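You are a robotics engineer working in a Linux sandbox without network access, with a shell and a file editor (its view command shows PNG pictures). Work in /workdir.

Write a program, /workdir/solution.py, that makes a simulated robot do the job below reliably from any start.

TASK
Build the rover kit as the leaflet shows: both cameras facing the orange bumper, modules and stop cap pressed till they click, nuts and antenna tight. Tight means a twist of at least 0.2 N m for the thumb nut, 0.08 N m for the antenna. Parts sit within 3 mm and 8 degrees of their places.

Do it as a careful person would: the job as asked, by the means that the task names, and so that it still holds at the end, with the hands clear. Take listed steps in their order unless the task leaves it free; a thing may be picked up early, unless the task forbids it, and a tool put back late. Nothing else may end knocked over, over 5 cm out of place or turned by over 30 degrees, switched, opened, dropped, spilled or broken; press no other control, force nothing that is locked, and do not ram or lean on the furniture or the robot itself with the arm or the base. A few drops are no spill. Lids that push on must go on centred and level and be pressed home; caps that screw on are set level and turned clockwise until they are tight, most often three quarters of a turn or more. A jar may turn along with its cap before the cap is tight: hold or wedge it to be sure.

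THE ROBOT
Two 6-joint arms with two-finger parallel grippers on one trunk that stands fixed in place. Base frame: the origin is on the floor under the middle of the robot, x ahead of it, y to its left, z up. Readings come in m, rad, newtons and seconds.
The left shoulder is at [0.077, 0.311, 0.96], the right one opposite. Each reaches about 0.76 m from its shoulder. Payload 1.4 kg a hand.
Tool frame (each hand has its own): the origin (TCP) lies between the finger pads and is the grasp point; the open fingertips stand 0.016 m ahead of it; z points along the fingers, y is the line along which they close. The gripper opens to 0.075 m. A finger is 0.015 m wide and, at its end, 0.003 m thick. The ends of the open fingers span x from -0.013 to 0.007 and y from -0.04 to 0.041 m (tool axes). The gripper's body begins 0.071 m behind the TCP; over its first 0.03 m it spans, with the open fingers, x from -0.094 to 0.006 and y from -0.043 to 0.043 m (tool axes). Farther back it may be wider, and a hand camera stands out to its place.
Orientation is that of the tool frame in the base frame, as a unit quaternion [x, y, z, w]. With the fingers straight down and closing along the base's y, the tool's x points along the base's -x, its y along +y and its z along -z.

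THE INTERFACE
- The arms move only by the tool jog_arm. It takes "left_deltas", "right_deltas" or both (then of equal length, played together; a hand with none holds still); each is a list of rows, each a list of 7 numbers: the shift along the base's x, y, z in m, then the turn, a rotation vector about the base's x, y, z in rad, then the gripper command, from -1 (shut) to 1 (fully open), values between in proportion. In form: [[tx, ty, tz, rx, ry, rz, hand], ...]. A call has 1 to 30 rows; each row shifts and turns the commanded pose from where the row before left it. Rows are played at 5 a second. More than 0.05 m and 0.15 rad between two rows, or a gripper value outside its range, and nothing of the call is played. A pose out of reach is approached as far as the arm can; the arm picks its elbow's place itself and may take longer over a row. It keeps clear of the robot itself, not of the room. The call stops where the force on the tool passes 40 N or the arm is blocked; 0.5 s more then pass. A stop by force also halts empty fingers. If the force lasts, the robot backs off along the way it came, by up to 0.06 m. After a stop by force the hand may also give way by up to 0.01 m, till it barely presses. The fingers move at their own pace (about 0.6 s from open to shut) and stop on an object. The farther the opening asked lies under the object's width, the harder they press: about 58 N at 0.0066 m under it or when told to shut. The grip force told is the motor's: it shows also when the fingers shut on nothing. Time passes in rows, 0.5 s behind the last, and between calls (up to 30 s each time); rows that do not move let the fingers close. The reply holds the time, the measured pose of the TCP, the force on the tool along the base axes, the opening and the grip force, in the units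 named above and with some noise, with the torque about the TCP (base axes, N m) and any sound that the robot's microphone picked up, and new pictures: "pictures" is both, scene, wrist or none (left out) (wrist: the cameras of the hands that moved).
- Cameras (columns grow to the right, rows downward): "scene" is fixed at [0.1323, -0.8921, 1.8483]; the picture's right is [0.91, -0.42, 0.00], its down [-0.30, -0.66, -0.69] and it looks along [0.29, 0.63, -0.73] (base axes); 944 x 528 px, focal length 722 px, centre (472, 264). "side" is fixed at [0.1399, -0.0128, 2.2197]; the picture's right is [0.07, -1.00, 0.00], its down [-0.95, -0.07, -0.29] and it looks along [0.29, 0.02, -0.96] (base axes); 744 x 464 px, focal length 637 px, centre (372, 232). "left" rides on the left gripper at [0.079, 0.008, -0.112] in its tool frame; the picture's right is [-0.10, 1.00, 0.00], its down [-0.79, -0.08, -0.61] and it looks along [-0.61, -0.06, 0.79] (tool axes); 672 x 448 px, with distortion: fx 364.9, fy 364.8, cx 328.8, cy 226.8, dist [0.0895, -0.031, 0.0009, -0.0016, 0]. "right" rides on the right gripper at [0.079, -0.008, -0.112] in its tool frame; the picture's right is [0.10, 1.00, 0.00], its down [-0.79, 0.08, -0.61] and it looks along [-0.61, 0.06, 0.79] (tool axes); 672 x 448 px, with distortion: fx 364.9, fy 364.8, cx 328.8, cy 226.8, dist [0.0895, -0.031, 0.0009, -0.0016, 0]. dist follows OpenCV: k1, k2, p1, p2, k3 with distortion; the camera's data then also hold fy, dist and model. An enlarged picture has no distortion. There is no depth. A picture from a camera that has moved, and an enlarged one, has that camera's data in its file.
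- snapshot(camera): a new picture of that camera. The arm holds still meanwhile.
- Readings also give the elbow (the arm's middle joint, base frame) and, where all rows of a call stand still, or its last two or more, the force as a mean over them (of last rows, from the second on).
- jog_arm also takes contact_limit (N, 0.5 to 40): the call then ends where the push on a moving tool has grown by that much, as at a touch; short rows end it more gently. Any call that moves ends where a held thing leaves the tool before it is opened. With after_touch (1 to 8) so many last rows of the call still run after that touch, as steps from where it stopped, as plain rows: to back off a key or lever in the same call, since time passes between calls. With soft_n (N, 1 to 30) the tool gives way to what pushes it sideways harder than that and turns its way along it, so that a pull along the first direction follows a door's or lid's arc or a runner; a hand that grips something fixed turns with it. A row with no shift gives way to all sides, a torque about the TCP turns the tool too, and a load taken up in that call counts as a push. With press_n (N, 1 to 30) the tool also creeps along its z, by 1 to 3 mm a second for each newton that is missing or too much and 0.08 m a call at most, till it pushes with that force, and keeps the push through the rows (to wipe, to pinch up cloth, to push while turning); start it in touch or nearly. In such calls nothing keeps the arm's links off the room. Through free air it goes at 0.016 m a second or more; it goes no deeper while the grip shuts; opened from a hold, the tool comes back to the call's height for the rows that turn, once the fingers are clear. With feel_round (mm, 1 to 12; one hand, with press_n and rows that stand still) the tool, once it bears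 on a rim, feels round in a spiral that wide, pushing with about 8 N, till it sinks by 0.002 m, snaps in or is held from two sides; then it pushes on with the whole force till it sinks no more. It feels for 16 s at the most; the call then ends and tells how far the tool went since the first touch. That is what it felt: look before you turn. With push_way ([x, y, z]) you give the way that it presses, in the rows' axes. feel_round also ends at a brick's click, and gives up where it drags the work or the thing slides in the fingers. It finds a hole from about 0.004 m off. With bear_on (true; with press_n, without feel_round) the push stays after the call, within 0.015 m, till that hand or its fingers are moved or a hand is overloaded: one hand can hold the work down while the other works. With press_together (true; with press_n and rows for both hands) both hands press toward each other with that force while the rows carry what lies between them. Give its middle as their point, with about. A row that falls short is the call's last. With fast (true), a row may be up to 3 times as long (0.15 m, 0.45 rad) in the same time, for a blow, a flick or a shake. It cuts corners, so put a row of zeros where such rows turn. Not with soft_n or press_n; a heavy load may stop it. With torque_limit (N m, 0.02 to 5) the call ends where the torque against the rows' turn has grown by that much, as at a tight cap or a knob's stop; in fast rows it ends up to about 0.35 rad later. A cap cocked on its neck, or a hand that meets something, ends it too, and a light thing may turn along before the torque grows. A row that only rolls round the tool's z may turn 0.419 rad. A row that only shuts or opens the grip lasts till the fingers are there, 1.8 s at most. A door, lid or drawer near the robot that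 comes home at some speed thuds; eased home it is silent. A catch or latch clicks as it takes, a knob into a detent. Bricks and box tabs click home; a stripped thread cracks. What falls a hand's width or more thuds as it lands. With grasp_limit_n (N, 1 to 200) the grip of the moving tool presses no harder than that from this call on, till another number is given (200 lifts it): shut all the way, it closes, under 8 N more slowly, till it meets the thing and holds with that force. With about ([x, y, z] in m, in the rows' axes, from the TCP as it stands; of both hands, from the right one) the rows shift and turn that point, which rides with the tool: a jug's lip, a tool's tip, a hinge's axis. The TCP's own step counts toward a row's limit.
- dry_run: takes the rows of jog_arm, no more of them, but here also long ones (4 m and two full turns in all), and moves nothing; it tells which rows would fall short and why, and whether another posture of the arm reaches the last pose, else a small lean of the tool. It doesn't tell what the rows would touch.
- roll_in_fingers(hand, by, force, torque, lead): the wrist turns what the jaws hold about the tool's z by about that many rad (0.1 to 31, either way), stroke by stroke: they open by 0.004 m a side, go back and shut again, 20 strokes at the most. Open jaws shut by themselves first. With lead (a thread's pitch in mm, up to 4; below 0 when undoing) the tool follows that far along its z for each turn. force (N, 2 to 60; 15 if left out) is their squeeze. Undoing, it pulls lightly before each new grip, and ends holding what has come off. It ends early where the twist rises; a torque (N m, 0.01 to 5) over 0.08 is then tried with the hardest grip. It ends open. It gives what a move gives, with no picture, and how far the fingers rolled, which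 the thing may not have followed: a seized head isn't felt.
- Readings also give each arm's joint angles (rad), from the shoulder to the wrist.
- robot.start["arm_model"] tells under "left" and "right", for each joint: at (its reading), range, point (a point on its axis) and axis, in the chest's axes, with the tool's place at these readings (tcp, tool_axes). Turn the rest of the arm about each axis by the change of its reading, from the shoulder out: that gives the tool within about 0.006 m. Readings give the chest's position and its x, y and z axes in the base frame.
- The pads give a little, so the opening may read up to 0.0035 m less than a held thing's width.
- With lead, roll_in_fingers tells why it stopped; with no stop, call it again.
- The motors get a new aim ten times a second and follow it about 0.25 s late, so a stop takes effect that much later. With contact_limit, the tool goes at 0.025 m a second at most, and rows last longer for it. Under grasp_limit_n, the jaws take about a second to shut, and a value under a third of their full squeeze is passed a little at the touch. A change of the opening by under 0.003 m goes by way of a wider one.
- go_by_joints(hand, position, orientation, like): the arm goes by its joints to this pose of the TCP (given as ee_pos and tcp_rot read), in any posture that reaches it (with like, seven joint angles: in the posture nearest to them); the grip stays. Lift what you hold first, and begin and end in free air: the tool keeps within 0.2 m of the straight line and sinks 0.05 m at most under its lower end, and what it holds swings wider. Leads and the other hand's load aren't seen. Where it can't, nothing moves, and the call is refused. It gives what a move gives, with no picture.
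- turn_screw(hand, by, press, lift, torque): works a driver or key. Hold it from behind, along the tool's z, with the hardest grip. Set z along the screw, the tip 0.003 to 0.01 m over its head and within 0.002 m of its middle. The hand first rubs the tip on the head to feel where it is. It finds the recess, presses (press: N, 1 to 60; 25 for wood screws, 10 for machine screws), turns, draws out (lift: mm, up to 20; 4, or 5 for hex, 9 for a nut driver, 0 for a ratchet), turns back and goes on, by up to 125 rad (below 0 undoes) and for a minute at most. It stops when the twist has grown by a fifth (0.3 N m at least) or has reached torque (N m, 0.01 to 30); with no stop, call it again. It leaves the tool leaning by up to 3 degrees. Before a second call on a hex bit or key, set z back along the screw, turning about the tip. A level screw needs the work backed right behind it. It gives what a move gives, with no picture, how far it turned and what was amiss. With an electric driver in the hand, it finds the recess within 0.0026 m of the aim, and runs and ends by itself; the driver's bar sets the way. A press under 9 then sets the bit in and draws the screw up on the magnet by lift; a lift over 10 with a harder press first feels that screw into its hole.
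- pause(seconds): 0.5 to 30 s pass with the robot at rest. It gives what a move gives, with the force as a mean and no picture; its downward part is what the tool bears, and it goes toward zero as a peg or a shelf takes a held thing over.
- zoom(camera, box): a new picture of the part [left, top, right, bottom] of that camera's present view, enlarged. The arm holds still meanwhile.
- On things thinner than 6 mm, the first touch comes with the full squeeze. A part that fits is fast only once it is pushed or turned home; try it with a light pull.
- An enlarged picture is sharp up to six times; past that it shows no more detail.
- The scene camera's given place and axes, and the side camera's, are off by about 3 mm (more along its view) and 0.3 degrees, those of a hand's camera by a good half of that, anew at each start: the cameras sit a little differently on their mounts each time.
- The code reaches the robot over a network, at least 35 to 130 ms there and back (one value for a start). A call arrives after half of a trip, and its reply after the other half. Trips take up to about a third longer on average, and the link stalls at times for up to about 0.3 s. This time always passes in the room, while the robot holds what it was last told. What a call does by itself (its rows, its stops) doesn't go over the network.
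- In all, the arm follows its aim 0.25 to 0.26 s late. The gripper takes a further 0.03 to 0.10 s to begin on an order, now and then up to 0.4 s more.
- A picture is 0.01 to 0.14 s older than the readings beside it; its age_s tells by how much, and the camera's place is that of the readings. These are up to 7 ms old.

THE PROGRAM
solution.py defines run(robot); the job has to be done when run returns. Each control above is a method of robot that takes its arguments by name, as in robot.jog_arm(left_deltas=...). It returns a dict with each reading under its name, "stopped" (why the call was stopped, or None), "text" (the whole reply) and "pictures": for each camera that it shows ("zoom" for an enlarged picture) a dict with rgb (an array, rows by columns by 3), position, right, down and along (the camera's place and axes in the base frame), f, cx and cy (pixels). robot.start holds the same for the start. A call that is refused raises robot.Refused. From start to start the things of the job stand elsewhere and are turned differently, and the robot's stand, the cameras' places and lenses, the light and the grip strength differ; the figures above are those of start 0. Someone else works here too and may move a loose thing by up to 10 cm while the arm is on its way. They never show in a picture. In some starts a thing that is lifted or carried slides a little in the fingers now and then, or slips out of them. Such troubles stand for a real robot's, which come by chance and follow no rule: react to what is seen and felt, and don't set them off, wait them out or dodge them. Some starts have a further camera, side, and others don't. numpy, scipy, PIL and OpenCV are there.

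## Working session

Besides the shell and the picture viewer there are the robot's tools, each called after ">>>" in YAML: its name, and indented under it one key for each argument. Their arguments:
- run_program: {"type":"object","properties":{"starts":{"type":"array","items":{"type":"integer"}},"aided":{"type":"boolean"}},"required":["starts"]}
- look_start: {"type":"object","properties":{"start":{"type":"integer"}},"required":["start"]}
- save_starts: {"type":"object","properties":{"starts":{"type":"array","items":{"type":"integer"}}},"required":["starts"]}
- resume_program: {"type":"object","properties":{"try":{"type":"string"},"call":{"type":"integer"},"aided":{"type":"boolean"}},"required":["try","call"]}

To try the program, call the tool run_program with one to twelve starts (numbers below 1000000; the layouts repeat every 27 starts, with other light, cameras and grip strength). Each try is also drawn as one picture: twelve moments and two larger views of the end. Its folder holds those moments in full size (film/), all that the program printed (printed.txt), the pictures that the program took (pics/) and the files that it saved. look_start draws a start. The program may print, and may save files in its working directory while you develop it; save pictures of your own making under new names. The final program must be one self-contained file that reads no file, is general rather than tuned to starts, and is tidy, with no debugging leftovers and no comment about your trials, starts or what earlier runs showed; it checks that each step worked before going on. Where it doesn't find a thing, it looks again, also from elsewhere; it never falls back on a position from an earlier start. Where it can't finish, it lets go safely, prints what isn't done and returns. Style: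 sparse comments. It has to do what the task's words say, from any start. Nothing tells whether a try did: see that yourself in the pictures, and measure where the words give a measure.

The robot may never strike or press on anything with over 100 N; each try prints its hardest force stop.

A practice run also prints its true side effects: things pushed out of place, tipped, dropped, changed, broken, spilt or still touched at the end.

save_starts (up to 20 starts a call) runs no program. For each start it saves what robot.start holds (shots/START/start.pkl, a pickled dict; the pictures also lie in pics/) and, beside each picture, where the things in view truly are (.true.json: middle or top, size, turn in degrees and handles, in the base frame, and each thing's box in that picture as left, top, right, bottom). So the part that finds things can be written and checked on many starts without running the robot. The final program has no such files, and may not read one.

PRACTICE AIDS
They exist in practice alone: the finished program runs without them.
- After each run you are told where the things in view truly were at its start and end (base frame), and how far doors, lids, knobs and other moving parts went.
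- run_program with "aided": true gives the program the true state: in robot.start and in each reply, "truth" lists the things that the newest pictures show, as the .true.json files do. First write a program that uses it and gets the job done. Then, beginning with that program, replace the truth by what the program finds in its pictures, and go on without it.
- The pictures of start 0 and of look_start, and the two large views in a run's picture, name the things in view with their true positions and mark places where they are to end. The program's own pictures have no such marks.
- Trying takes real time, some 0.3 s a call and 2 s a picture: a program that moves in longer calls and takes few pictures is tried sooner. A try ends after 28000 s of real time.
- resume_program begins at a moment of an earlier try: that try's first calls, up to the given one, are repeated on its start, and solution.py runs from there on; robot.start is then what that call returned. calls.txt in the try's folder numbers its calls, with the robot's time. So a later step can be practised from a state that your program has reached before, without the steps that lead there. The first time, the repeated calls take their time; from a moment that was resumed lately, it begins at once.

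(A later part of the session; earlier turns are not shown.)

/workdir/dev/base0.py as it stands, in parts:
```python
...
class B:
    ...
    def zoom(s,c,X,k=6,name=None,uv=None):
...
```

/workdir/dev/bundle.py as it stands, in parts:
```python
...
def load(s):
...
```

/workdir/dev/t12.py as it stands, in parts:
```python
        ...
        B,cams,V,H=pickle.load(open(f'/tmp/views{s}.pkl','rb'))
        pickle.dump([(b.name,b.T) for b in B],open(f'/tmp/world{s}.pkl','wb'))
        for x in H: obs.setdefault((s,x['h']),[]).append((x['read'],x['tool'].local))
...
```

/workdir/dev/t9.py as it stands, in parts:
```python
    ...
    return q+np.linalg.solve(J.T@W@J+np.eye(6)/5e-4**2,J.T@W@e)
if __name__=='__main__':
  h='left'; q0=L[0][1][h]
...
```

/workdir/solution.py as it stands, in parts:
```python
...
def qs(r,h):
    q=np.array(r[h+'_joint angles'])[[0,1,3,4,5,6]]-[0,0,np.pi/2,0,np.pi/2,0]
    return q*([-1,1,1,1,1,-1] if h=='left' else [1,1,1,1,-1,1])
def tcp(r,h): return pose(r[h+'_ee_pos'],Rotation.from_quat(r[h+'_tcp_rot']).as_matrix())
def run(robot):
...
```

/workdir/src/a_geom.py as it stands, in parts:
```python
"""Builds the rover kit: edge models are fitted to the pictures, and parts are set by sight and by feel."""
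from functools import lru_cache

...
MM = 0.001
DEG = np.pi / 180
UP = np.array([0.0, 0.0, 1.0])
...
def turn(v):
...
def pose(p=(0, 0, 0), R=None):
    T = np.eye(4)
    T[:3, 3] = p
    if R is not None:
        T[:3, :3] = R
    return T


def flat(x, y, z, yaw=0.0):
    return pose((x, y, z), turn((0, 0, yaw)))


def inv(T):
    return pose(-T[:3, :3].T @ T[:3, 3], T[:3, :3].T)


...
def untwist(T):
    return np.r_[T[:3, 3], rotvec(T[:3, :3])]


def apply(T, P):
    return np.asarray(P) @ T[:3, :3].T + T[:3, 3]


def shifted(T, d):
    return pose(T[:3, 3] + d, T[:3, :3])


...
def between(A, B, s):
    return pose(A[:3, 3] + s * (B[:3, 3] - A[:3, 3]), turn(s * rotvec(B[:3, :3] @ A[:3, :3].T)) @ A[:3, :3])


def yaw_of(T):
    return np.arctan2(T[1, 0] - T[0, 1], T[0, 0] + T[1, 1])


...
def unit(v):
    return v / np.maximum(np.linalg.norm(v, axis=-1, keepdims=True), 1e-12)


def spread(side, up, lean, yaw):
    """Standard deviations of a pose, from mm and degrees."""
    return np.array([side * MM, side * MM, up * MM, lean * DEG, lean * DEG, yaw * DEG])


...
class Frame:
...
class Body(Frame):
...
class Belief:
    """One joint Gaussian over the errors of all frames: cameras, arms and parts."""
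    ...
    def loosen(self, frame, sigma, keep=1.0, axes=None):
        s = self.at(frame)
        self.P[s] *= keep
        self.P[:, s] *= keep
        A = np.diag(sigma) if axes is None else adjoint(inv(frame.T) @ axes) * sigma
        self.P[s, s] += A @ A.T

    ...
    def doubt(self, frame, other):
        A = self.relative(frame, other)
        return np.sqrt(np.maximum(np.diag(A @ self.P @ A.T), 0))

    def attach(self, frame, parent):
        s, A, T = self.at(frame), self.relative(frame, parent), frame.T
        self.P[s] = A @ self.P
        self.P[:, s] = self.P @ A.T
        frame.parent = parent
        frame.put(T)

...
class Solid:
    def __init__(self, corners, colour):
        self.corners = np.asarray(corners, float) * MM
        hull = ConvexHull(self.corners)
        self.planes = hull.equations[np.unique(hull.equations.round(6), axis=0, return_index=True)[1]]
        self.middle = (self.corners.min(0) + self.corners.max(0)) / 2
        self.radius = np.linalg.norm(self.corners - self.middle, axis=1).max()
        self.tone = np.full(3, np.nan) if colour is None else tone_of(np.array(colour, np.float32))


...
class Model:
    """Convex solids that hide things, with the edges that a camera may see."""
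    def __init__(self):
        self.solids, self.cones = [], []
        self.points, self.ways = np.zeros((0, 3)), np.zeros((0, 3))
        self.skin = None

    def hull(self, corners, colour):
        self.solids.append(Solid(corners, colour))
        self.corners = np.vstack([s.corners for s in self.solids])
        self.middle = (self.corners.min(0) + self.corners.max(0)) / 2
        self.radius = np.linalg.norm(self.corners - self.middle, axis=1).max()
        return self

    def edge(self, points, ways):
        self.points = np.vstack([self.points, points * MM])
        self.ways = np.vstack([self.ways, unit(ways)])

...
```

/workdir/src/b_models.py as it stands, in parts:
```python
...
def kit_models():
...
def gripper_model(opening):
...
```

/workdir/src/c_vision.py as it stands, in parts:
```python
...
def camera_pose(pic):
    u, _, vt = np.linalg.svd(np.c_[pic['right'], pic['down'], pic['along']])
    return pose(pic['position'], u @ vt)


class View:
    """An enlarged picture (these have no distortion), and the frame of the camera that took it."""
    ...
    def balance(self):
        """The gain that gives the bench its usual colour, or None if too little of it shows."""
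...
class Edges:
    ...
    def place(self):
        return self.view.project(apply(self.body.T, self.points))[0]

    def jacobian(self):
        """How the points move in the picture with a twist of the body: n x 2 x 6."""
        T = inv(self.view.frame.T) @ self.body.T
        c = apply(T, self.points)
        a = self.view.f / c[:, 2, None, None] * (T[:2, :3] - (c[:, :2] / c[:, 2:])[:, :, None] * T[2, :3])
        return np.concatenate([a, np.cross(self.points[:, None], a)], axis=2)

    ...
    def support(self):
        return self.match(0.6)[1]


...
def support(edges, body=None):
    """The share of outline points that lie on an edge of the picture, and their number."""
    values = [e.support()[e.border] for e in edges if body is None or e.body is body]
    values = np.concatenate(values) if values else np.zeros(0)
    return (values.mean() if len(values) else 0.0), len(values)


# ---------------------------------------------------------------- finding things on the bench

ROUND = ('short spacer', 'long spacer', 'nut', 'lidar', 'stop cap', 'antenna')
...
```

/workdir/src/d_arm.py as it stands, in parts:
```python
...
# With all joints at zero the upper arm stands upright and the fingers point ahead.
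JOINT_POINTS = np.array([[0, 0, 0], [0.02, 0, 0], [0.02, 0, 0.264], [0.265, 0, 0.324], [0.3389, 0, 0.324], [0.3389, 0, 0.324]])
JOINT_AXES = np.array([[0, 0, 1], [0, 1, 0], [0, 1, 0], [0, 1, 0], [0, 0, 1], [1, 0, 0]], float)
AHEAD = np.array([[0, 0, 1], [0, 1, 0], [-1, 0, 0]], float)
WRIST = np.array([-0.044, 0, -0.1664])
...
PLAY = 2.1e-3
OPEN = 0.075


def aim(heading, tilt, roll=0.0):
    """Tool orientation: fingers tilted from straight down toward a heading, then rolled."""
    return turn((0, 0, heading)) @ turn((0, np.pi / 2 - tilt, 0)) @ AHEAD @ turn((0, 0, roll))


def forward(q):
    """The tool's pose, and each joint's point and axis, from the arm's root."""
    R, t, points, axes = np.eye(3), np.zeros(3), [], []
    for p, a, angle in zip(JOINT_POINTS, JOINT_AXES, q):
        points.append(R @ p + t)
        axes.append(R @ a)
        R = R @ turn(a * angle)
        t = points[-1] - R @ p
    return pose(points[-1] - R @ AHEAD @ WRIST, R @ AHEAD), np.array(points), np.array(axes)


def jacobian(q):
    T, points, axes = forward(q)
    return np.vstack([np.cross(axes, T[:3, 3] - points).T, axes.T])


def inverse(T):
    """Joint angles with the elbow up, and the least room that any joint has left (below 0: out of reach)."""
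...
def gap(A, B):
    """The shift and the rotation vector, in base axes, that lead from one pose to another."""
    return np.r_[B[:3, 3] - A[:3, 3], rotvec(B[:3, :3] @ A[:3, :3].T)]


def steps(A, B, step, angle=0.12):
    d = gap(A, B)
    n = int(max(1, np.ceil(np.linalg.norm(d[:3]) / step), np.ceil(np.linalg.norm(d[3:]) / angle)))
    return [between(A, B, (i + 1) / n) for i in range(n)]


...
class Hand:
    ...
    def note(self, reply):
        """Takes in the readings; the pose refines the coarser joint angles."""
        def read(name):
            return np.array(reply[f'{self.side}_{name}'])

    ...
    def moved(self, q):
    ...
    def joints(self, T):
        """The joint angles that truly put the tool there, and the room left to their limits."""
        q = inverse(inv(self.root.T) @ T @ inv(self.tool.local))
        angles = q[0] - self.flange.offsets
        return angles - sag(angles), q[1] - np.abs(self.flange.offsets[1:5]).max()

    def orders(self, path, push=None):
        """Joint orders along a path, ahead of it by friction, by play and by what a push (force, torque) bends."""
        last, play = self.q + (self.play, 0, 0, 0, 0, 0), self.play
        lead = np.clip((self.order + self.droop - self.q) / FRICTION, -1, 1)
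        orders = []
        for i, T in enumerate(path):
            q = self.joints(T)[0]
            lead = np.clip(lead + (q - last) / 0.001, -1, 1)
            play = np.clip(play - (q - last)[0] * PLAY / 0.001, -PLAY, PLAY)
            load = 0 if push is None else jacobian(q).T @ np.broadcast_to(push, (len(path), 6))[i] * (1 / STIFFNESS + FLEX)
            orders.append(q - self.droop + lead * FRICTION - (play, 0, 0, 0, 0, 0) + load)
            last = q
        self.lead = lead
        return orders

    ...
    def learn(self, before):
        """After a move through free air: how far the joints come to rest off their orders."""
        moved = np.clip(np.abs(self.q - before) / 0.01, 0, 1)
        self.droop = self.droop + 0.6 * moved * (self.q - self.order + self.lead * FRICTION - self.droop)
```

```bash
cd /workdir; python3 - <<'E'
s=open('src/d_arm.py').read()
a=s.index('def forward(q)'); b=s.index('def jacobian(q)')
s=s[:a]+'''def links(q):
    """The frame of each link at its joint, from the arm's root."""
    T, frames = np.eye(4), []
    for step, axis, angle in zip(JOINT_STEPS, JOINT_AXES, q):
        T = T @ pose(step, turn(axis * angle))
        frames.append(T)
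    return np.array(frames)


def forward(q):
    """The tool's pose, and each joint's point and axis."""
    frames = links(q)
    return frames[-1] @ pose(-AHEAD @ WRIST, AHEAD), frames[:, :3, 3], np.einsum('nij,nj->ni', frames[:, :3, :3], JOINT_AXES)


'''+s[b:]
s=s.replace('''JOINT_POINTS = np.array([[0, 0, 0], [0.02, 0, 0], [0.02, 0, 0.264], [0.265, 0, 0.324], [0.3389, 0, 0.324], [0.3389, 0, 0.324]])''',
'''JOINT_STEPS = np.array([[0, 0, 0], [0.02, 0, 0], [0, 0, 0.264], [0.245, 0, 0.06], [0.0739, 0, 0], [0, 0, 0]])''')
s=s.replace('''OPEN = 0.075
''','''OPEN = 0.075
LIMBS = (Model().box(0, 0, 80, 90, -40, 305, FINGER, ''),
         Model().hull([(x, y, z + h) for x, z in ((-40, 20), (275, 60)) for y in (-35, 35) for h in (-35, 35)], FINGER),
         Model().box(38, 0, 135, 70, -30, 75, FINGER, ''))
''')
s=s.replace('''    def orders(self''','''    def shape(self, T=None, width=None):
        """The arm and what it holds as solids: as it stands, or with the tool at T."""
        q = self.q if T is None else self.joints(T)[0]
        T = self.T if T is None else T
        bodies = [Body('gripper', gripper_model(round(self.width if width is None else width, 3)), T)]
        bodies += [Body('limb', m, self.origin @ frame) for m, frame in zip(LIMBS, links(q)[1:])]
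        return bodies + ([Body(self.held.name, self.held.model, T @ self.held.local)] if self.held else [])

    def orders(self''')
open('src/d_arm.py','w').write(s)

s=open('src/a_geom.py').read()
s=s.replace('''        self.planes = hull.equations[np.unique(hull.equations.round(6), axis=0, return_index=True)[1]]
''','''        self.planes = hull.equations[np.unique(hull.equations.round(6), axis=0, return_index=True)[1]]
        self.rims = [np.delete(face, k) for i, face in enumerate(hull.simplices) for k, j in enumerate(hull.neighbors[i])
                     if i < j and hull.equations[i, :3] @ hull.equations[j, :3] < 0.9999]
''')
s=s.replace('''        self.skin = None
''','')
s=s.replace('''    def edge(self, points''','''    @cached_property
    def skin(self):
        """Points along the edges of the solids."""
        lines = [s.corners[pair] for s in self.solids for pair in s.rims]
        points = np.vstack([np.linspace(a, b, int(np.linalg.norm(b - a) / (3.5 * MM)) + 2) for a, b in lines])
        return points[np.unique(np.round(points / (2.5 * MM)), axis=0, return_index=True)[1]]

    def distance(self, points, most):
        points = points[np.all((points > self.corners.min(0) - most) & (points < self.corners.max(0) + most), 1)]
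        for s in self.solids if len(points) else []:
            near = points[((points - s.middle) ** 2).sum(1) < (s.radius + max(most, 0)) ** 2]
            if len(near):
                most = min(most, (near @ s.planes[:, :3].T + s.planes[:, 3]).max(1).min())
        return most

    def edge(self, points''')
s=s.replace('from functools import lru_cache','from functools import cached_property, lru_cache')
s=s.rstrip()+'''


def clearance(movers, others, most=0.02):
    """The least distance between two sets of bodies, up to most."""
    others = [(b.model, b.T) for b in others]
    for body in movers:
        a, back = body.model, inv(body.T)
        for b, T in others:
            T = back @ T
            if np.linalg.norm(apply(T, b.middle) - a.middle) < a.radius + b.radius + most:
                most = b.distance(apply(inv(T), a.skin), most)
                if b.radius < 0.25:
                    most = a.distance(apply(T, b.skin), most)
    return most


'''
open('src/a_geom.py','w').write(s)
s=open('src/c_vision.py').read()
s=s.replace('''# ---------------------------------------------------------------- finding''','''class Camera:
    def __init__(self, name, pic, frame):
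        self.name, self.frame, self.f = name, frame, pic['f']
        self.centre, self.size = np.array([pic['cx'], pic['cy']]), np.array(pic['rgb'].shape[1::-1])
        self.dist, self.gain = pic.get('dist', (0, 0)), None

    def box(self, point, size):
        """The part of the picture that shows a ball of this size round a point."""
        c = apply(inv(self.frame.T), point)
        xy = c[:2] / max(c[2], 0.02)
        r = min(xy @ xy, 1.5)
        half = self.size / 2 / np.clip(self.size[1] * max(c[2], 0.02) / (self.f * size), 1, 6)
        uv = np.clip(self.centre + self.f * xy * (1 + self.dist[0] * r + self.dist[1] * r * r), half, self.size - half)
        return [int(round(x)) for x in (*(uv - half), *(uv + half))]


# ---------------------------------------------------------------- finding''')
open('src/c_vision.py','w').write(s)
E
cat > src/e_rig.py <<'E'
# ---------------------------------------------------------------- looking and moving

class Failed(Exception):
    pass


TABLE = Body('bench', Model().box(700, 0, 630, 2400, 680, 740, None, ''))
SURROUNDINGS = Body('surroundings', Model().box(620, -740, 470, 600, 740, 785, None, '').box(960, 0, 260, 2400, 740, 1050, None, '')
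                    .box(620, 800, 470, 480, 740, 800, None, ''))


class Rig:
    def __init__(self, robot):
        self.robot, self.belief, self.parts = robot, Belief(), []
        start = robot.start
        self.hands = [Hand(side, start, self.belief) for side in ('left', 'right')]
        self.left, self.right = self.hands
        self.cameras = {h.side: Camera(h.side, start['pictures'][h.side], h.camera) for h in self.hands}
        for name in ('scene', 'side'):
            if name in start['pictures']:
                frame = Frame(camera_pose(start['pictures'][name]))
                self.belief.loosen(frame, spread(3, 5, 0.3, 0.3))
                self.cameras[name] = Camera(name, start['pictures'][name], frame)
        self.heard = ''

    def other(self, hand):
        return self.right if hand is self.left else self.left

    def scene(self):
        return self.parts + [b for h in self.hands for b in [h.tool] + h.shape()[1:4]]

    def obstacles(self, hand, ignore=()):
        return [b for b in self.parts + [TABLE, SURROUNDINGS] if b is not hand.held and b not in ignore]

    def picture(self, name, point, size):
        camera = self.cameras[name]
        pic = self.robot.zoom(camera=name, box=camera.box(point, size))['pictures']['zoom']
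        for hand in self.hands:
            if hand.side == name:
                hand.moved(inverse(inv(hand.origin) @ camera_pose(pic) @ inv(hand.mount))[0])
        if camera.gain is None:
            camera.gain = View(pic, camera.frame).balance()
        return View(pic, camera.frame, 1.0 if camera.gain is None else camera.gain)

    def look(self, names, point, size, bodies=None):
        views = [self.picture(name, point, size) for name in names]
        return fit(self.belief, views, self.parts if bodies is None else bodies, self.scene())

    def call(self, name, **arguments):
        reply = getattr(self.robot, name)(**arguments)
        for hand in self.hands:
            hand.note(reply)
        self.reply = reply
        self.heard += ' '.join(str(v) for k, v in reply.items() if 'sound' in k)
        return reply

    def play(self, orders, **options):
        """Sends joint orders ({hand: list}); gives False if the robot stopped on the way."""
        rows = {hand: hand.rows(o) for hand, o in orders.items()}
        n = max(map(len, rows.values()))
        for r in rows.values():
            r += [[0.0] * 6 + r[-1][6:]] * (n - len(r))
        for i in range(0, n, 30):
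            if self.call('jog_arm', **{f'{h.side}_deltas': r[i:i + 30] for h, r in rows.items()}, **options)['stopped']:
                for hand in rows:
                    hand.order = hand.q - hand.droop
                return False
        return True

    def follow(self, hand, path, push=None, **options):
        before = hand.q
        done = self.play({hand: hand.orders(path, push)}, **options)
        if done and push is None:
            hand.learn(before)
        return done

    def move(self, hand, goal, step=0.02):
        return self.follow(hand, steps(hand.T, goal, step))

    def settle(self, hand, goal, within=0.6 * MM, tries=4):
        for _ in range(tries):
            d = gap(hand.T, goal)
            if np.linalg.norm(d[:3] * (1, 1, 0.5)) < within and np.linalg.norm(d[3:]) < 12 * within:
                break
            self.move(hand, goal)

    def grip(self, hand, width, force=None):
        hand.grip = width
        return self.play({hand: [hand.order]}, **({} if force is None else {'grasp_limit_n': force}))

    def room(self, hand, T, width=None, ignore=(), most=0.02):
        shape = hand.shape(T, width)
        return clearance(shape[:1] + shape[2:], self.obstacles(hand, ignore), most)

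    def apart(self, hand, T):
        return clearance(hand.shape(T), self.other(hand).shape(), 0.05)

    def route(self, hand, goal, width=None):
        """Waypoints from where the hand stands to a pose, clear of everything; None if there is no way."""
        start = hand.T
        ends = [(T[:3, 3], self.room(hand, T, width)) for T in (start, goal)]
        least = min(0.03, self.apart(hand, start) - 2 * MM)

        def free(T):
            need = min([0.018] + [room + 0.2 * np.linalg.norm(T[:3, 3] - p) for p, room in ends]) - 2 * MM
            return hand.joints(T)[1] > 0.02 and self.room(hand, T, width, most=need) >= need and self.apart(hand, T) >= least

        def via(T, z, back):
            return shifted(T, max(0, z - T[2, 3]) * UP - back * unit((T[:3, 3] - hand.origin[:3, 3]) * (1, 1, 0)))

        options = [[]]
        for z in (0.82, 0.86, 0.9, 0.94, 0.97, 1.0, 1.04):
            for a in (0, 0.04, 0.09, 0.16):
                options += [[via(start, z, a)], [via(goal, z, a)]]
                options += [[via(start, z, a), via(goal, z, b)] for b in (0, 0.04, 0.09, 0.16)]
        options = [[start] + o + [goal] for o in options]
        options.sort(key=lambda o: sum(np.linalg.norm(B[:3, 3] - A[:3, 3]) + 0.02 for A, B in zip(o, o[1:])))
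        known = {}
        for option in options:
            for A, B in zip(option, option[1:]):
                key = A.tobytes() + B.tobytes()
                if key not in known:
                    path = steps(A, B, 0.015)
                    known[key] = all(free(T) for k in range(4) for T in path[::-1][(0, 2, 1, 3)[k]::4])
                if not known[key]:
                    break
            else:
                return option
        return None

    def travel(self, hand, goal, width=None):
        width = hand.width if width is None else width
        route = self.route(hand, goal, max(width, hand.width))
        if route is None:
            raise Failed('no clear way for the arm')
        if hand.held is None:
            hand.grip = width
        path = []
        for A, B in zip(route, route[1:]):
            n = len(steps(A, B, 0.033, 0.1)) + 1
            s = (np.arange(n) + 1) / n
            path += [between(A, B, k) for k in 0.55 * s + 0.45 * (1 - np.cos(np.pi * s)) / 2]
        if not self.follow(hand, path):
            raise Failed('the arm was stopped')

    def viewpoint(self, hand, point, distance, heading, elevation):
        """The tool pose at which the hand's camera sees a point, just clear of the fingertips."""
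        R = aim(heading, np.pi / 2 - elevation - 24 * DEG)
        sight = turn((0, 0, heading)) @ (np.cos(elevation), 0, -np.sin(elevation))
        return pose(point - distance * sight - R @ hand.mount[:3, 3], R)

    def bearing(self, hand, point):
        return np.arctan2(point[1] - hand.origin[1, 3], point[0] - hand.origin[0, 3])


E
cat > src/f_grips.py <<'E'
# ---------------------------------------------------------------- grips

TIP = np.array([7, 0, 16]) * MM

# where the fingertips go on each part (x, y, z in mm), its width there, and the tool's headings on it (None: any)
GRIPS = {
    'battery': [((0, 0, 13), 70, (90,))],
    'driver': [((0, 0, 3), 50, (90,))],
    'short spacer': [((0, 0, 18), 18, None)],
    'long spacer': [((0, 0, 26), 18, None)],
    'plywood deck': [((x, 0, 7), 3, (90,)) for x in (-40.5, 40.5)],
    'stereo camera': [((x, 0, 6), 24, (0, 180)) for x in (0, -15, 15)],
    'computer': [((x, 0, 14.5), 50, (0, 180)) for x in (0, -15, 15)],
    'top deck': [((0, -40, 7), 28, (90, 75, 105))],
    'nut': [((0, 0, 3.5), 26, None)],
    'lidar': [((0, 0, 5), 54, None)],
    'stop cap': [((0, 0, 8), 30, None)],
    'mast': [((0, 0, 85), 40, (90,)), ((0, 0, 24), 14, (90, 0, 180))],
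    'antenna': [((0, 0, 12), 16, None)],
}


def grip_pose(T, point, heading, tilt):
    """The tool's pose with the fingertips just past a point of the part; heading in base axes."""
    R = aim(heading, tilt)
    return pose(apply(T, np.array(point) * MM) + 3 * MM * np.array([np.cos(heading), np.sin(heading), 0]) - R @ TIP, R)


def opening(width):
    return min(OPEN, (width + 14) * MM)


E
cat > dev/tail.py <<'E'

# ======== development helpers
import pickle, time
np.set_printoptions(precision=2,suppress=True,linewidth=170)
def draw(view,edges,gamma=0.7):
    im=(255*(view.rgb/255.)**gamma).astype(np.uint8)
    for e in edges:
        if e.view is not view or not len(e): continue
        for uv,w in zip(e.place(),e.support()):
            cv2.circle(im,tuple(int(x) for x in uv*16),12,(0,255,255) if w>0.4 else (255,0,255),-1,cv2.LINE_AA,4)
    return im
_fit=fit; _n=[0]
def fit(belief,views,bodies,scene,*a,**k):
    t=time.process_time(); edges=_fit(belief,views,bodies,scene,*a,**k)
    names=[]
    for v in views:
        _n[0]+=1; im=draw(v,edges); names.append(_n[0])
        if v.frame.parent is not None: im=im[::-1,::-1]
        cv2.imwrite('v%03d.jpg'%_n[0],im[...,::-1],[cv2.IMWRITE_JPEG_QUALITY,88])
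    print('  fit',names,'%.1fs'%(time.process_time()-t),' '.join('%s %.2f/%d'%(b.name[:7],*support(edges,b)) for b in bodies if support(edges,b)[1]>12))
    return edges
def mm(d): return ' '.join('%.1f'%x for x in np.r_[d[:3]/MM,d[3:]/DEG])
def known_world(rig,W,side=1.0):
    M=kit_models()
    for n,T in W:
        b=Body(n,M[n],np.array(T)); rig.parts.append(b); rig.belief.loosen(b,spread(side,0.05,0.02,0 if n in ROUND else 0.7))
        if 'deck' in n:
            b=Body('bars',M['bars'],shifted(np.array(T),-0.016*UP)); rig.parts.append(b)
def part(rig,n,i=0): return [b for b in rig.parts if b.name==n][i]
def state(rig,h,tag=''):
    r=rig.reply; s=h.side
    print(tag,'t',r['time'],'tool',mm(np.r_[h.T[:3,3],0,0,0])[:-12],'F',r.get(s+'_mean force',r[s+'_contact_force']),'M',r[s+'_moment'],'w',r[s+'_grip_width'],r[s+'_finger_force'],'lead',((h.order+h.droop-h.q)*1000).round(0),r['stopped'],[l for l in r['text'].split('\n') if not l.startswith(('left','right','chest','time'))])
E
cd dev; python3 - <<'E'
import pickle,numpy as np
for s in (0,3,7):
    W=pickle.load(open(f'/tmp/world{s}.pkl','rb'))
    open(f'w{s}.py','w').write('WORLD='+repr([(n,T.round(5).tolist()) for n,T in W])+'\n'); print([n for n,T in W])
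E
cat > e7.py <<'E'
def run(robot):
    rig=Rig(robot); known_world(rig,WORLD); L,R=rig.left,rig.right
    base=part(rig,'base'); c=base.T[:3,3]+0.05*UP
    for h in rig.hands:
        for p,d,el in ((np.array([0.56,0.28*h.sign,0.75]),0.3,50),(c,0.33,30)):
            rig.travel(h,rig.viewpoint(h,p,d,rig.bearing(h,p),el*DEG)); rig.look([h.side],p,1.0)
            print(h.side,h.flange.offsets*1000,mm(untwist(inv(h.origin)@h.root.T)),mm(untwist(inv(h.mount)@h.camera.local)),'doubt',mm(rig.belief.doubt(h.tool,base)))
    for name,seat,entry,tilt in (('driver',flat(0,0.030,0.048),0.008,50),('battery',flat(0,-0.035,0.048),0.0105,40)):
        b=part(rig,name); pt,w,hs=GRIPS[name][0]
        G=lambda: grip_pose(b.T,pt,yaw_of(b.T)+np.pi/2,tilt*DEG)
        print(name,'room',L.joints(G())[1],rig.room(L,G(),opening(w),[b]))
        rig.travel(L,shifted(G(),0.03*UP),opening(w)); rig.look(['left'],b.T[:3,3]+0.02*UP,0.11)
        rig.settle(L,shifted(G(),0.025*UP)); print('err',mm(gap(L.T,shifted(G(),0.025*UP))))
        rig.move(L,G(),0.008); print('err',mm(gap(L.T,G())))
        rig.settle(L,G(),1*MM); print('err',mm(gap(L.T,G())))
        rig.look(['left'],b.T[:3,3]+0.02*UP,0.09)
        print('err',mm(gap(L.T,G())))
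        rig.grip(L,0); state(rig,L,'shut')
        rig.belief.attach(b,L.tool); L.held=b
        rig.belief.loosen(b,np.array([1.5*MM,0.5*MM,0.3*MM,1*DEG,1*DEG,1*DEG]))
        was=b.local.copy()
        rig.move(L,shifted(L.T,0.03*UP),0.01); state(rig,L,'lifted')
        rig.look(['left'],b.T[:3,3]+0.01*UP,0.09); print('slip',mm(untwist(inv(was)@b.local)),'in tool',mm(untwist(b.local)),'doubt',mm(rig.belief.doubt(b,L.tool)))
        goal=lambda z: shifted(base.T@seat,z*UP)@inv(b.local)
        print('room',L.joints(goal(0))[1],rig.room(L,goal(entry+0.005)))
        rig.travel(L,goal(entry+0.02))
        rig.look(['left','right'],b.T[:3,3],0.12); print('slip',mm(untwist(inv(was)@b.local)),'doubt',mm(rig.belief.doubt(b,base)))
        for i in range(2):
            rig.settle(L,goal(entry+0.004),0.4*MM); print('err',mm(gap(L.T,goal(entry+0.004))))
            rig.look(['left','right'],b.T[:3,3],0.09); print('err',mm(gap(L.T,goal(entry+0.004))),'slip',mm(untwist(inv(was)@b.local)),'doubt',mm(rig.belief.doubt(b,base)))
        rig.settle(L,goal(entry+0.004),0.4*MM)
        rig.follow(L,steps(L.T,goal(0),0.003),np.zeros(6)); state(rig,L,'down'); print('err',mm(gap(L.T,goal(0))))
        for F in (2,4,7,10,14,18,22):
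            here=L.T
            ok=rig.follow(L,[goal(0)]*4,np.array([0,0,-F,0,0,0])); state(rig,L,'press %d'%F); print('err',mm(gap(L.T,goal(0))))
            if F in(4,): rig.look(['left','right'],b.T[:3,3],0.09); print('err',mm(gap(L.T,goal(0))))
            if not ok or 'click' in rig.reply['text']: break
        rig.follow(L,[L.T]*3,np.zeros(6)); state(rig,L,'eased')
        rig.belief.loosen(b,spread(1,1,1,1)); rig.belief.loosen(L.tool,spread(1,0.5,0.2,0.2))
        rig.look(['left','right'],b.T[:3,3],0.09); print('sits',mm(untwist(inv(base.T)@b.T)))
        rig.grip(L,opening(w)); state(rig,L,'open'); rig.belief.attach(b,base); L.held=None
        rig.move(L,shifted(L.T,0.04*UP),0.01)
        rig.belief.loosen(b,spread(1,1,1,1))
        rig.look(['left','right'],b.T[:3,3],0.12); print('sits',mm(untwist(b.local)))
E
cat > mk.sh <<'E'
#!/bin/bash
cd /workdir; cat src/[a-y]_*.py dev/tail.py "${@/#/dev/}" > solution.py; python3 -m py_compile solution.py; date
E
chmod +x mk.sh; ./mk.sh w0.py e7.py
```

```text
['base', 'short spacer', 'long spacer', 'short spacer', 'long spacer', 'short spacer', 'long spacer', 'plywood deck', 'top deck', 'battery', 'computer', 'mast', 'driver', 'stereo camera', 'nut', 'nut', 'lidar', 'stop cap', 'nut', 'antenna', 'rack']
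['base', 'short spacer', 'long spacer', 'short spacer', 'long spacer', 'short spacer', 'long spacer', 'plywood deck', 'top deck', 'battery', 'computer', 'mast', 'driver', 'stereo camera', 'nut', 'nut', 'lidar', 'stop cap', 'nut', 'antenna', 'rack']
['base', 'short spacer', 'long spacer', 'short spacer', 'long spacer', 'short spacer', 'long spacer', 'plywood deck', 'top deck', 'battery', 'computer', 'mast', 'driver', 'stereo camera', 'nut', 'nut', 'lidar', 'stop cap', 'nut', 'antenna', 'rack']
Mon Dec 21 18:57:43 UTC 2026
```

```bash
cd /workdir/dev; cat > mock.py <<'E'
import sys,pickle,os,time
import numpy as np
src=open('/workdir/solution.py').read()
os.makedirs('/tmp/mock',exist_ok=True); os.chdir('/tmp/mock')
exec(compile(src,'/workdir/solution.py','exec'))
class Mock:
    class Refused(Exception): pass
    def __init__(s,n):
        s.start=pickle.load(open(f'/workdir/shots/{n}/start.pkl','rb')); s.t=0; s.calls=0; s.pics=0
        s.T={h:pose(s.start[h+'_ee_pos'],Rotation.from_quat(s.start[h+'_tcp_rot']).as_matrix()) for h in('left','right')}
        s.mount={h:inv(s.T[h])@camera_pose(s.start['pictures'][h]) for h in s.T}; s.w={h:0.075 for h in s.T}
    def reply(s):
        r=dict(stopped=None,time=round(s.t,1),text='',pictures={}); s.calls+=1
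        for h,T in s.T.items():
            g=1 if h=='left' else -1
            q,m=inverse(shifted(T,-np.array([0.06,0.3*g,0.96])))
            if m<0: print('OUT OF REACH',h,q,m)
            q=q*(-g,1,1,1,g,-g)+(0,0,np.pi/2,0,np.pi/2,0)
            r.update({h+'_ee_pos':list(T[:3,3]),h+'_tcp_rot':list(Rotation.from_matrix(T[:3,:3]).as_quat()),h+'_joint angles':list(np.insert(q,2,0)),h+'_grip_width':s.w[h],h+'_contact_force':[0,0,0],h+'_moment':[0,0,0],h+'_finger_force':0})
        return r
    def jog_arm(s,**k):
        for h in s.T:
            rows=k.get(h+'_deltas',[]); assert len(rows)<=30
            for r in rows:
                assert np.linalg.norm(r[:3])<=0.05 and np.linalg.norm(r[3:6])<=0.15
                s.T[h]=pose(s.T[h][:3,3]+r[:3],turn(r[3:6])@s.T[h][:3,:3]); s.w[h]=(r[6]+1)/2*0.075
        s.t+=0.5+0.2*max(len(k.get(h+'_deltas',[])) for h in s.T)
        return s.reply()
    def pause(s,seconds): s.t+=seconds; return s.reply()
    def zoom(s,camera,box):
        p=dict(s.start['pictures'][camera]); s.pics+=1
        H,W=p['rgb'].shape[:2]; assert 0<=box[0]<box[2]<=W and 0<=box[1]<box[3]<=H,box
        if camera in s.T:
            C=s.T[camera]@s.mount[camera]; p.update(position=C[:3,3],right=C[:3,0],down=C[:3,1],along=C[:3,2])
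        k=W/(box[2]-box[0]); p.update(f=p['f']*k,cx=(p['cx']-box[0])*k,cy=(p['cy']-box[1])*k,rgb=p['rgb']*0+128); p.pop('dist',0)
        return dict(pictures={'zoom':p},stopped=None)
if __name__=='__main__':
    m=Mock(int(sys.argv[1])); t=time.time(); run(m); print('sim',m.t,'calls',m.calls,'pics',m.pics,'cpu',time.time()-t)
E
python3 mock.py 0 2>&1 | cut -c1-200 | head -70
```

```text
  fit [1] 1.1s base 0.00/285 short s 0.00/45 long sp 0.00/25 short s 0.00/45 short s 0.00/46 plywood 0.00/222 top dec 0.00/30 battery 0.00/60 compute 0.00/77 driver 0.00/58 rack 0.00/70
left [0. 0. 0. 0. 0. 0.] 0.0 0.0 0.0 0.0 0.0 0.0 0.0 0.0 0.0 0.0 0.0 0.0 doubt 9.2 7.6 5.7 1.2 1.8 4.7
  fit [2] 0.9s base 0.00/512 long sp 0.00/30 plywood 0.00/183 top dec 0.00/130 mast 0.00/77 lidar 0.00/47 stop ca 0.00/36 nut 0.00/21 antenna 0.00/76 rack 0.00/44
left [0. 0. 0. 0. 0. 0.] 0.0 0.0 0.0 0.0 0.0 0.0 0.0 0.0 0.0 0.0 0.0 0.0 doubt 9.5 7.8 5.4 1.3 1.7 4.6
  fit [3] 1.1s base 0.00/327 top dec 0.00/171 mast 0.00/55 stereo  0.00/54 nut 0.00/20 nut 0.00/37 lidar 0.00/38 stop ca 0.00/44 nut 0.00/29 rack 0.00/80
right [0. 0. 0. 0. 0. 0.] 0.0 0.0 0.0 0.0 0.0 0.0 0.0 0.0 0.0 0.0 0.0 0.0 doubt 9.4 7.6 5.8 1.2 1.8 4.7
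Traceback (most recent call last):
  File "/workdir/dev/mock.py", line 38, in <module>
    m=Mock(int(sys.argv[1])); t=time.time(); run(m); print('sim',m.t,'calls',m.calls,'pics',m.pics,'cpu',time.time()-t)
                                             ~~~^^^
  File "/workdir/solution.py", line 1138, in run
    rig.travel(h,rig.viewpoint(h,p,d,rig.bearing(h,p),el*DEG)); rig.look([h.side],p,1.0)
    ~~~~~~~~~~^^^^^^^^^^^^^^^^^^^^^^^^^^^^^^^^^^^^^^^^^^^^^^^^
  File "/workdir/solution.py", line 1047, in travel
    raise Failed('no clear way for the arm')
Failed: no clear way for the arm
```

```bash
cd /workdir/dev; cat > t13.py <<'E'
from mock import *
m=Mock(0); rig=Rig(m); known_world(rig,WORLD); L,R=rig.left,rig.right
base=part(rig,'base'); c=base.T[:3,3]+0.05*UP
rig.travel(L,rig.viewpoint(L,c,0.33,rig.bearing(L,c),30*DEG)); print(L.T[:3,3])
for d,dh,el in ((0.33,0,30),(0.33,20,30),(0.3,30,30),(0.3,40,25),(0.36,30,25)):
    T=rig.viewpoint(R,c,d,rig.bearing(R,c)+dh*DEG,el*DEG); print(T[:3,3]*1000,R.joints(T),rig.room(R,T),rig.apart(R,T))
E
python3 t13.py
```

```text
[0.49 0.09 0.91]
[496.87 -36.78 911.34] (array([ 0.54,  0.55, -0.1 ,  0.49, -0.01,  0.01]), np.float64(1.04601963156261)) 0.02 -0.011639490449887525
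[529.85 -79.64 911.34] (array([ 0.38,  0.62, -0.23,  0.6 ,  0.28, -0.41]), np.float64(0.9318140736735342)) 0.02 0.01504587401543915
[564.29 -73.58 896.34] (array([ 0.35,  0.83, -0.54,  0.76,  0.39, -0.6 ]), np.float64(0.7121545973969605)) 0.02 0.024462535674597552
[581.3  -92.45 884.64] (array([ 0.27,  0.91, -0.61,  0.8 ,  0.57, -0.82]), np.float64(0.6380098035539458)) 0.02 0.05
[ 532.95 -128.41  910.  ] (array([ 0.24,  0.57, -0.12,  0.58,  0.5 , -0.67]), np.float64(0.9567681109421059)) 0.02 0.05
```

```bash
cd /workdir/dev; python3 - <<'E'
s=open('e7.py').read()
s=s.replace("for p,d,el in ((np.array([0.56,0.28*h.sign,0.75]),0.3,50),(c,0.33,30)):","for p,d,el,sw in ((np.array([0.56,0.28*h.sign,0.75]),0.3,50,0),(c,0.34,25,40)):")
s=s.replace("rig.bearing(h,p),el*DEG))","rig.bearing(h,p)-h.sign*sw*DEG,el*DEG))")
open('e7.py','w').write(s)
E
./mk.sh w0.py e7.py; python3 mock.py 0 2>&1 | cut -c1-170 | grep -v "fit \[" | head -70
```

```text
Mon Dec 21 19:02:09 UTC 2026
left [0. 0. 0. 0. 0. 0.] 0.0 0.0 0.0 0.0 0.0 0.0 0.0 0.0 0.0 0.0 0.0 0.0 doubt 9.2 7.6 5.7 1.2 1.8 4.7
left [0. 0. 0. 0. 0. 0.] 0.0 0.0 0.0 0.0 0.0 0.0 0.0 0.0 0.0 0.0 0.0 0.0 doubt 8.2 8.7 6.2 1.5 1.3 4.7
right [0. 0. 0. 0. 0. 0.] 0.0 0.0 0.0 0.0 0.0 0.0 0.0 0.0 0.0 0.0 0.0 0.0 doubt 9.4 7.6 5.8 1.2 1.8 4.7
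right [0. 0. 0. 0. 0. 0.] 0.0 0.0 0.0 0.0 0.0 0.0 0.0 0.0 0.0 0.0 0.0 0.0 doubt 8.4 8.7 6.4 1.5 1.3 4.7
driver room 0.8769201203697805 0.0026786061951566964
err 1.8 -1.9 -3.4 -0.1 0.1 -0.5
err -2.1 1.8 1.8 0.1 0.1 0.5
err -1.9 1.9 2.2 0.1 0.0 0.5
err -2.1 1.9 2.2 0.1 -0.0 0.6
shut t 23.3 tool 514.4 417.7 756.4 F [0, 0, 0] M [0, 0, 0] w 0.0 0 lead [-1.  3. -2. -2. -2.  1.] None ['']
lifted t 24.6 tool 515.8 418.1 790.9 F [0, 0, 0] M [0, 0, 0] w 0.0 0 lead [-1. -3. -2.  1. -2.  1.] None ['']
slip 0.0 0.0 0.0 -0.0 -0.0 0.0 in tool 10.3 2.4 13.2 97.0 -97.8 -45.2 doubt 8.3 8.8 8.0 2.0 3.7 3.3
room 0.4542723935135725 0.004588015789047723
slip 0.0 0.0 0.0 -0.0 -0.0 0.0 doubt 3.9 4.2 3.1 1.1 1.3 1.4
err -2.4 -0.2 -8.7 0.4 0.5 0.2
err -2.6 -0.2 -8.7 0.4 0.5 0.2 slip 0.0 0.0 0.0 -0.0 -0.0 0.0 doubt 4.0 4.2 3.1 1.1 1.3 1.4
err -2.4 -0.2 -8.4 0.4 0.5 0.2
err -2.6 -0.2 -8.5 0.4 0.4 0.2 slip 0.0 0.0 0.0 -0.0 -0.0 0.0 doubt 4.0 4.2 3.1 1.1 1.3 1.4
down t 39.4 tool 658.9 33.9 796.0 F [0, 0, 0] M [0, 0, 0] w 0.0 0 lead [ 1. -3. -2.  1. -2.  1.] None ['']
err 2.6 0.0 8.4 -0.4 -0.5 -0.2
press 2 t 40.7 tool 652.5 38.0 788.8 F [0, 0, 0] M [0, 0, 0] w 0.0 0 lead [ 1. -3. -2.  1. -2.  1.] None ['']
err 9.0 -4.1 15.6 -1.1 -2.8 0.4
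press 4 t 42.0 tool 642.8 41.3 771.7 F [0, 0, 0] M [0, 0, 0] w 0.0 0 lead [ 1. -3. -2.  1. -2.  1.] None ['']
err 18.6 -7.3 32.7 -2.3 -5.3 0.3
err 18.5 -7.1 32.7 -2.3 -5.4 0.4
press 7 t 43.3 tool 626.2 49.3 745.5 F [0, 0, 0] M [0, 0, 0] w 0.0 0 lead [ 1. -3. -2.  1. -2.  1.] None ['']
err 35.3 -15.3 58.9 -4.3 -9.8 0.8
press 10 t 44.6 tool 608.0 56.8 720.8 F [0, 0, 0] M [0, 0, 0] w 0.0 0 lead [ 1. -3. -2.  1. -2.  1.] None ['']
err 53.5 -22.8 83.6 -6.0 -14.3 1.0
press 14 t 45.9 tool 582.1 68.2 690.6 F [0, 0, 0] M [0, 0, 0] w 0.0 0 lead [ 1. -3. -2.  1. -2.  1.] None ['']
err 79.4 -34.2 113.8 -8.5 -20.4 1.6
press 18 t 47.2 tool 554.5 80.0 663.5 F [0, 0, 0] M [0, 0, 0] w 0.0 0 lead [ 1. -3. -2.  1. -2.  1.] None ['']
err 107.0 -46.0 140.9 -10.7 -26.5 1.7
press 22 t 48.5 tool 525.6 92.9 639.7 F [0, 0, 0] M [0, 0, 0] w 0.0 0 lead [ 1. -3. -2.  1. -2.  1.] None ['']
err 135.9 -59.0 164.7 -13.1 -32.6 2.2
eased t 49.6 tool 525.5 93.0 639.7 F [0, 0, 0] M [0, 0, 0] w 0.0 0 lead [ 1. -3. -2.  1. -2.  1.] None ['']
sits -68.2 -112.2 -115.1 -32.1 14.4 -2.3
open t 50.3 tool 525.5 93.0 639.7 F [0, 0, 0] M [0, 0, 0] w 0.064 0 lead [ 1. -3. -2.  1. -2.  1.] None ['']
sits -68.4 -112.3 -115.0 -32.1 14.4 -2.2
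battery room 0.8220127797386856 0.012616977778440619
Traceback (most recent call last):
  File "/workdir/dev/mock.py", line 38, in <module>
    m=Mock(int(sys.argv[1])); t=time.time(); run(m); print('sim',m.t,'calls',m.calls,'pics',m.pics,'cpu',time.time()-t)
                                             ~~~^^^
  File "/workdir/solution.py", line 1144, in run
    rig.travel(L,shifted(G(),0.03*UP),opening(w)); rig.look(['left'],b.T[:3,3]+0.02*UP,0.11)
    ~~~~~~~~~~^^^^^^^^^^^^^^^^^^^^^^^^^^^^^^^^^^^
  File "/workdir/solution.py", line 1047, in travel
    raise Failed('no clear way for the arm')
Failed: no clear way for the arm
```

```bash
cd /workdir/dev; sed -i "s/if not ok or 'click' in rig.reply\['text'\]: break/if not ok or 'click' in rig.reply['text'] or gap(L.T,goal(0))[2]>0.012: break/" e7.py; ./mk.sh w0.py e7.py
```

```text
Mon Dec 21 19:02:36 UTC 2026
```

>>> run_program:
  starts: [0]

```text
start 0: the program crashed; ended at 65 s after 51 calls; force stops 0; side effects: none; picture: runs/010_start0/film.png
truly, at the start (base frame, m): rover base middle [0.635, 0.035, 0.82], turned -88.0 degrees; short spacer middle [0.468, 0.217, 0.766], turned -91.0 degrees; long spacer middle [0.466, 0.083, 0.773], turned -91.0 degrees; short spacer middle [0.467, 0.173, 0.766], turned -91.0 degrees; long spacer middle [0.465, 0.038, 0.773], turned -91.0 degrees; short spacer middle [0.466, 0.128, 0.766], turned -91.0 degrees; long spacer middle [0.464, -0.007, 0.773], turned -91.0 degrees; plywood deck middle [0.694, 0.268, 0.764], turned -87.0 degrees; top deck middle [0.677, -0.204, 0.767], turned -89.0 degrees; rover battery middle [0.482, 0.305, 0.753], turned -94.0 degrees; rover computer middle [0.611, 0.434, 0.753], turned -78.0 degrees; camera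 mast middle [0.462, -0.105, 0.799], turned -91.0 degrees; motor driver middle [0.517, 0.421, 0.752], turned -72.0 degrees; stereo camera middle [0.451, -0.23, 0.753], turned -113.0 degrees; thumb nut middle [0.466, -0.328, 0.748], turned 163.0 degrees; thumb nut middle [0.514, -0.376, 0.748], turned -170.0 degrees
truly, at the end (base frame, m): rover base middle [0.635, 0.035, 0.82], turned -88.0 degrees; short spacer middle [0.468, 0.217, 0.766], turned -91.0 degrees; long spacer middle [0.466, 0.083, 0.773], turned -91.0 degrees; short spacer middle [0.467, 0.173, 0.766], turned -91.0 degrees; long spacer middle [0.465, 0.038, 0.773], turned -91.0 degrees; short spacer middle [0.466, 0.128, 0.766], turned -91.0 degrees; long spacer middle [0.464, -0.007, 0.773], turned -91.0 degrees; plywood deck middle [0.694, 0.268, 0.764], turned -87.0 degrees; top deck middle [0.677, -0.204, 0.767], turned -89.0 degrees; rover battery middle [0.482, 0.305, 0.753], turned -94.0 degrees; rover computer middle [0.611, 0.434, 0.753], turned -78.0 degrees; camera mast middle [0.462, -0.105, 0.799], turned -91.0 degrees; motor driver middle [0.665, 0.036, 0.803], turned -87.0 degrees; stereo camera middle [0.451, -0.23, 0.753], turned -113.0 degrees; thumb nut middle [0.466, -0.328, 0.748], turned 163.0 degrees; thumb nut middle [0.514, -0.376, 0.748], turned -170.0 degrees
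0.7 -3.9 0.1 0.1 -0.1 slip -0.8 0.1 0.8 0.4 -0.2 -0.0 doubt 0.1 0.2 0.1 0.2 0.2 0.3
err 1.1 0.4 2.6 -0.0 -0.3 0.2
  fit [12, 13] 0.7s base 0.64/525 plywood 0.82/36 driver 0.84/100
err 0.7 -0.3 3.8 -0.0 -0.4 0.1 slip -0.8 0.0 0.8 0.4 -0.2 0.0 doubt 0.1 0.2 0.1 0.2 0.1 0.2
down t 53.2 tool 662.9 36.0 809.3 F [-0.3, -1.4, 1.5] M [-0.02, 0.07, -0.03] w 0.0492 57.7 lead [  0.  17. -10.   5.   3.  -2.] None []
err 0.3 -0.5 -1.7 0.1 0.2 -0.1
press 2 t 54.6 tool 662.2 35.9 808.2 F [4.83, -2.12, 3.05] M [0.05, 0.26, -0.02] w 0.0492 58.2 lead [  1.  37. -17.  46.  -8.   2.] None ['heard: snap']
err 1.0 -0.5 -0.6 0.2 0.1 -0.1
press 4 t 56.0 tool 661.8 35.7 807.3 F [1.1, -1.13, 5.2] M [0.14, 0.39, 0.31] w 0.0492 58.1 lead [  0.  51.  -3.  72. -15.   4.] None []
err 1.4 -0.2 0.3 0.1 -0.0 -0.0
  fit [14, 15] 0.8s base 0.70/485 driver 0.54/75
err 0.2 -0.1 0.0 0.2 -0.1 0.0
press 7 t 58.4 tool 661.9 35.8 806.3 F [0.3, -0.26, 7.93] M [0.15, 0.39, 0.33] w 0.0492 58.8 lead [ -2.  71.  20. 110. -23.   3.] None []
err 1.2 -0.2 1.4 0.1 -0.2 0.0
press 10 t 60.2 tool 663.7 36.4 810.0 F [3.0, -2.0, 10.61] M [0.1, 0.2, 0.14] w 0.0492 58.0 lead [0. 0. 0. 0. 0. 0.] stopped in row 4 (left hand): the arm was blocked; the commanded pose is now the measured one ['stops so far: 1', 'stopped in row 4 (left hand): the arm was blocked; the commanded pose is now the measured one']
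err -0.6 -0.8 -2.3 0.1 0.6 -0.5
eased t 61.4 tool 663.6 36.4 809.5 F [0.61, -0.23, 0.72] M [0.11, 0.13, 0.07] w 0.0492 58.0 lead [ 0. -1. -0. -0.  0. -0.] None ['stops so far: 1']
  fit [16, 17] 0.9s base 0.70/519 driver 0.74/87
sits -0.4 30.7 49.3 0.1 -0.2 0.5
open t 63.4 tool 661.6 35.8 805.5 F [2.85, -1.57, -0.25] M [0.06, -0.06, 0.05] w 0.0637 0.0 lead [ -1.  -0. -10.   6.   5.  -0.] None ['stops so far: 1']
  fit [18, 19] 0.5s base 0.69/774 plywood 0.78/137 driver 0.45/74
sits 0.0 30.2 47.0 -0.3 0.2 0.6
battery room 0.7699772956472666 0.012615835398472885
Traceback (most recent call last):
  File "solution.py", line 1144, in run
    rig.travel(L,shifted(G(),0.03*UP),opening(w)); rig.look(['left'],b.T[:3,3]+0.02*UP,0.11)
    ~~~~~~~~~~^^^^^^^^^^^^^^^^^^^^^^^^^^^^^^^^^^^
  File "solution.py", line 1047, in travel
    raise Failed('no clear way for the arm')
<run_path>.Failed: no clear way for the arm
```

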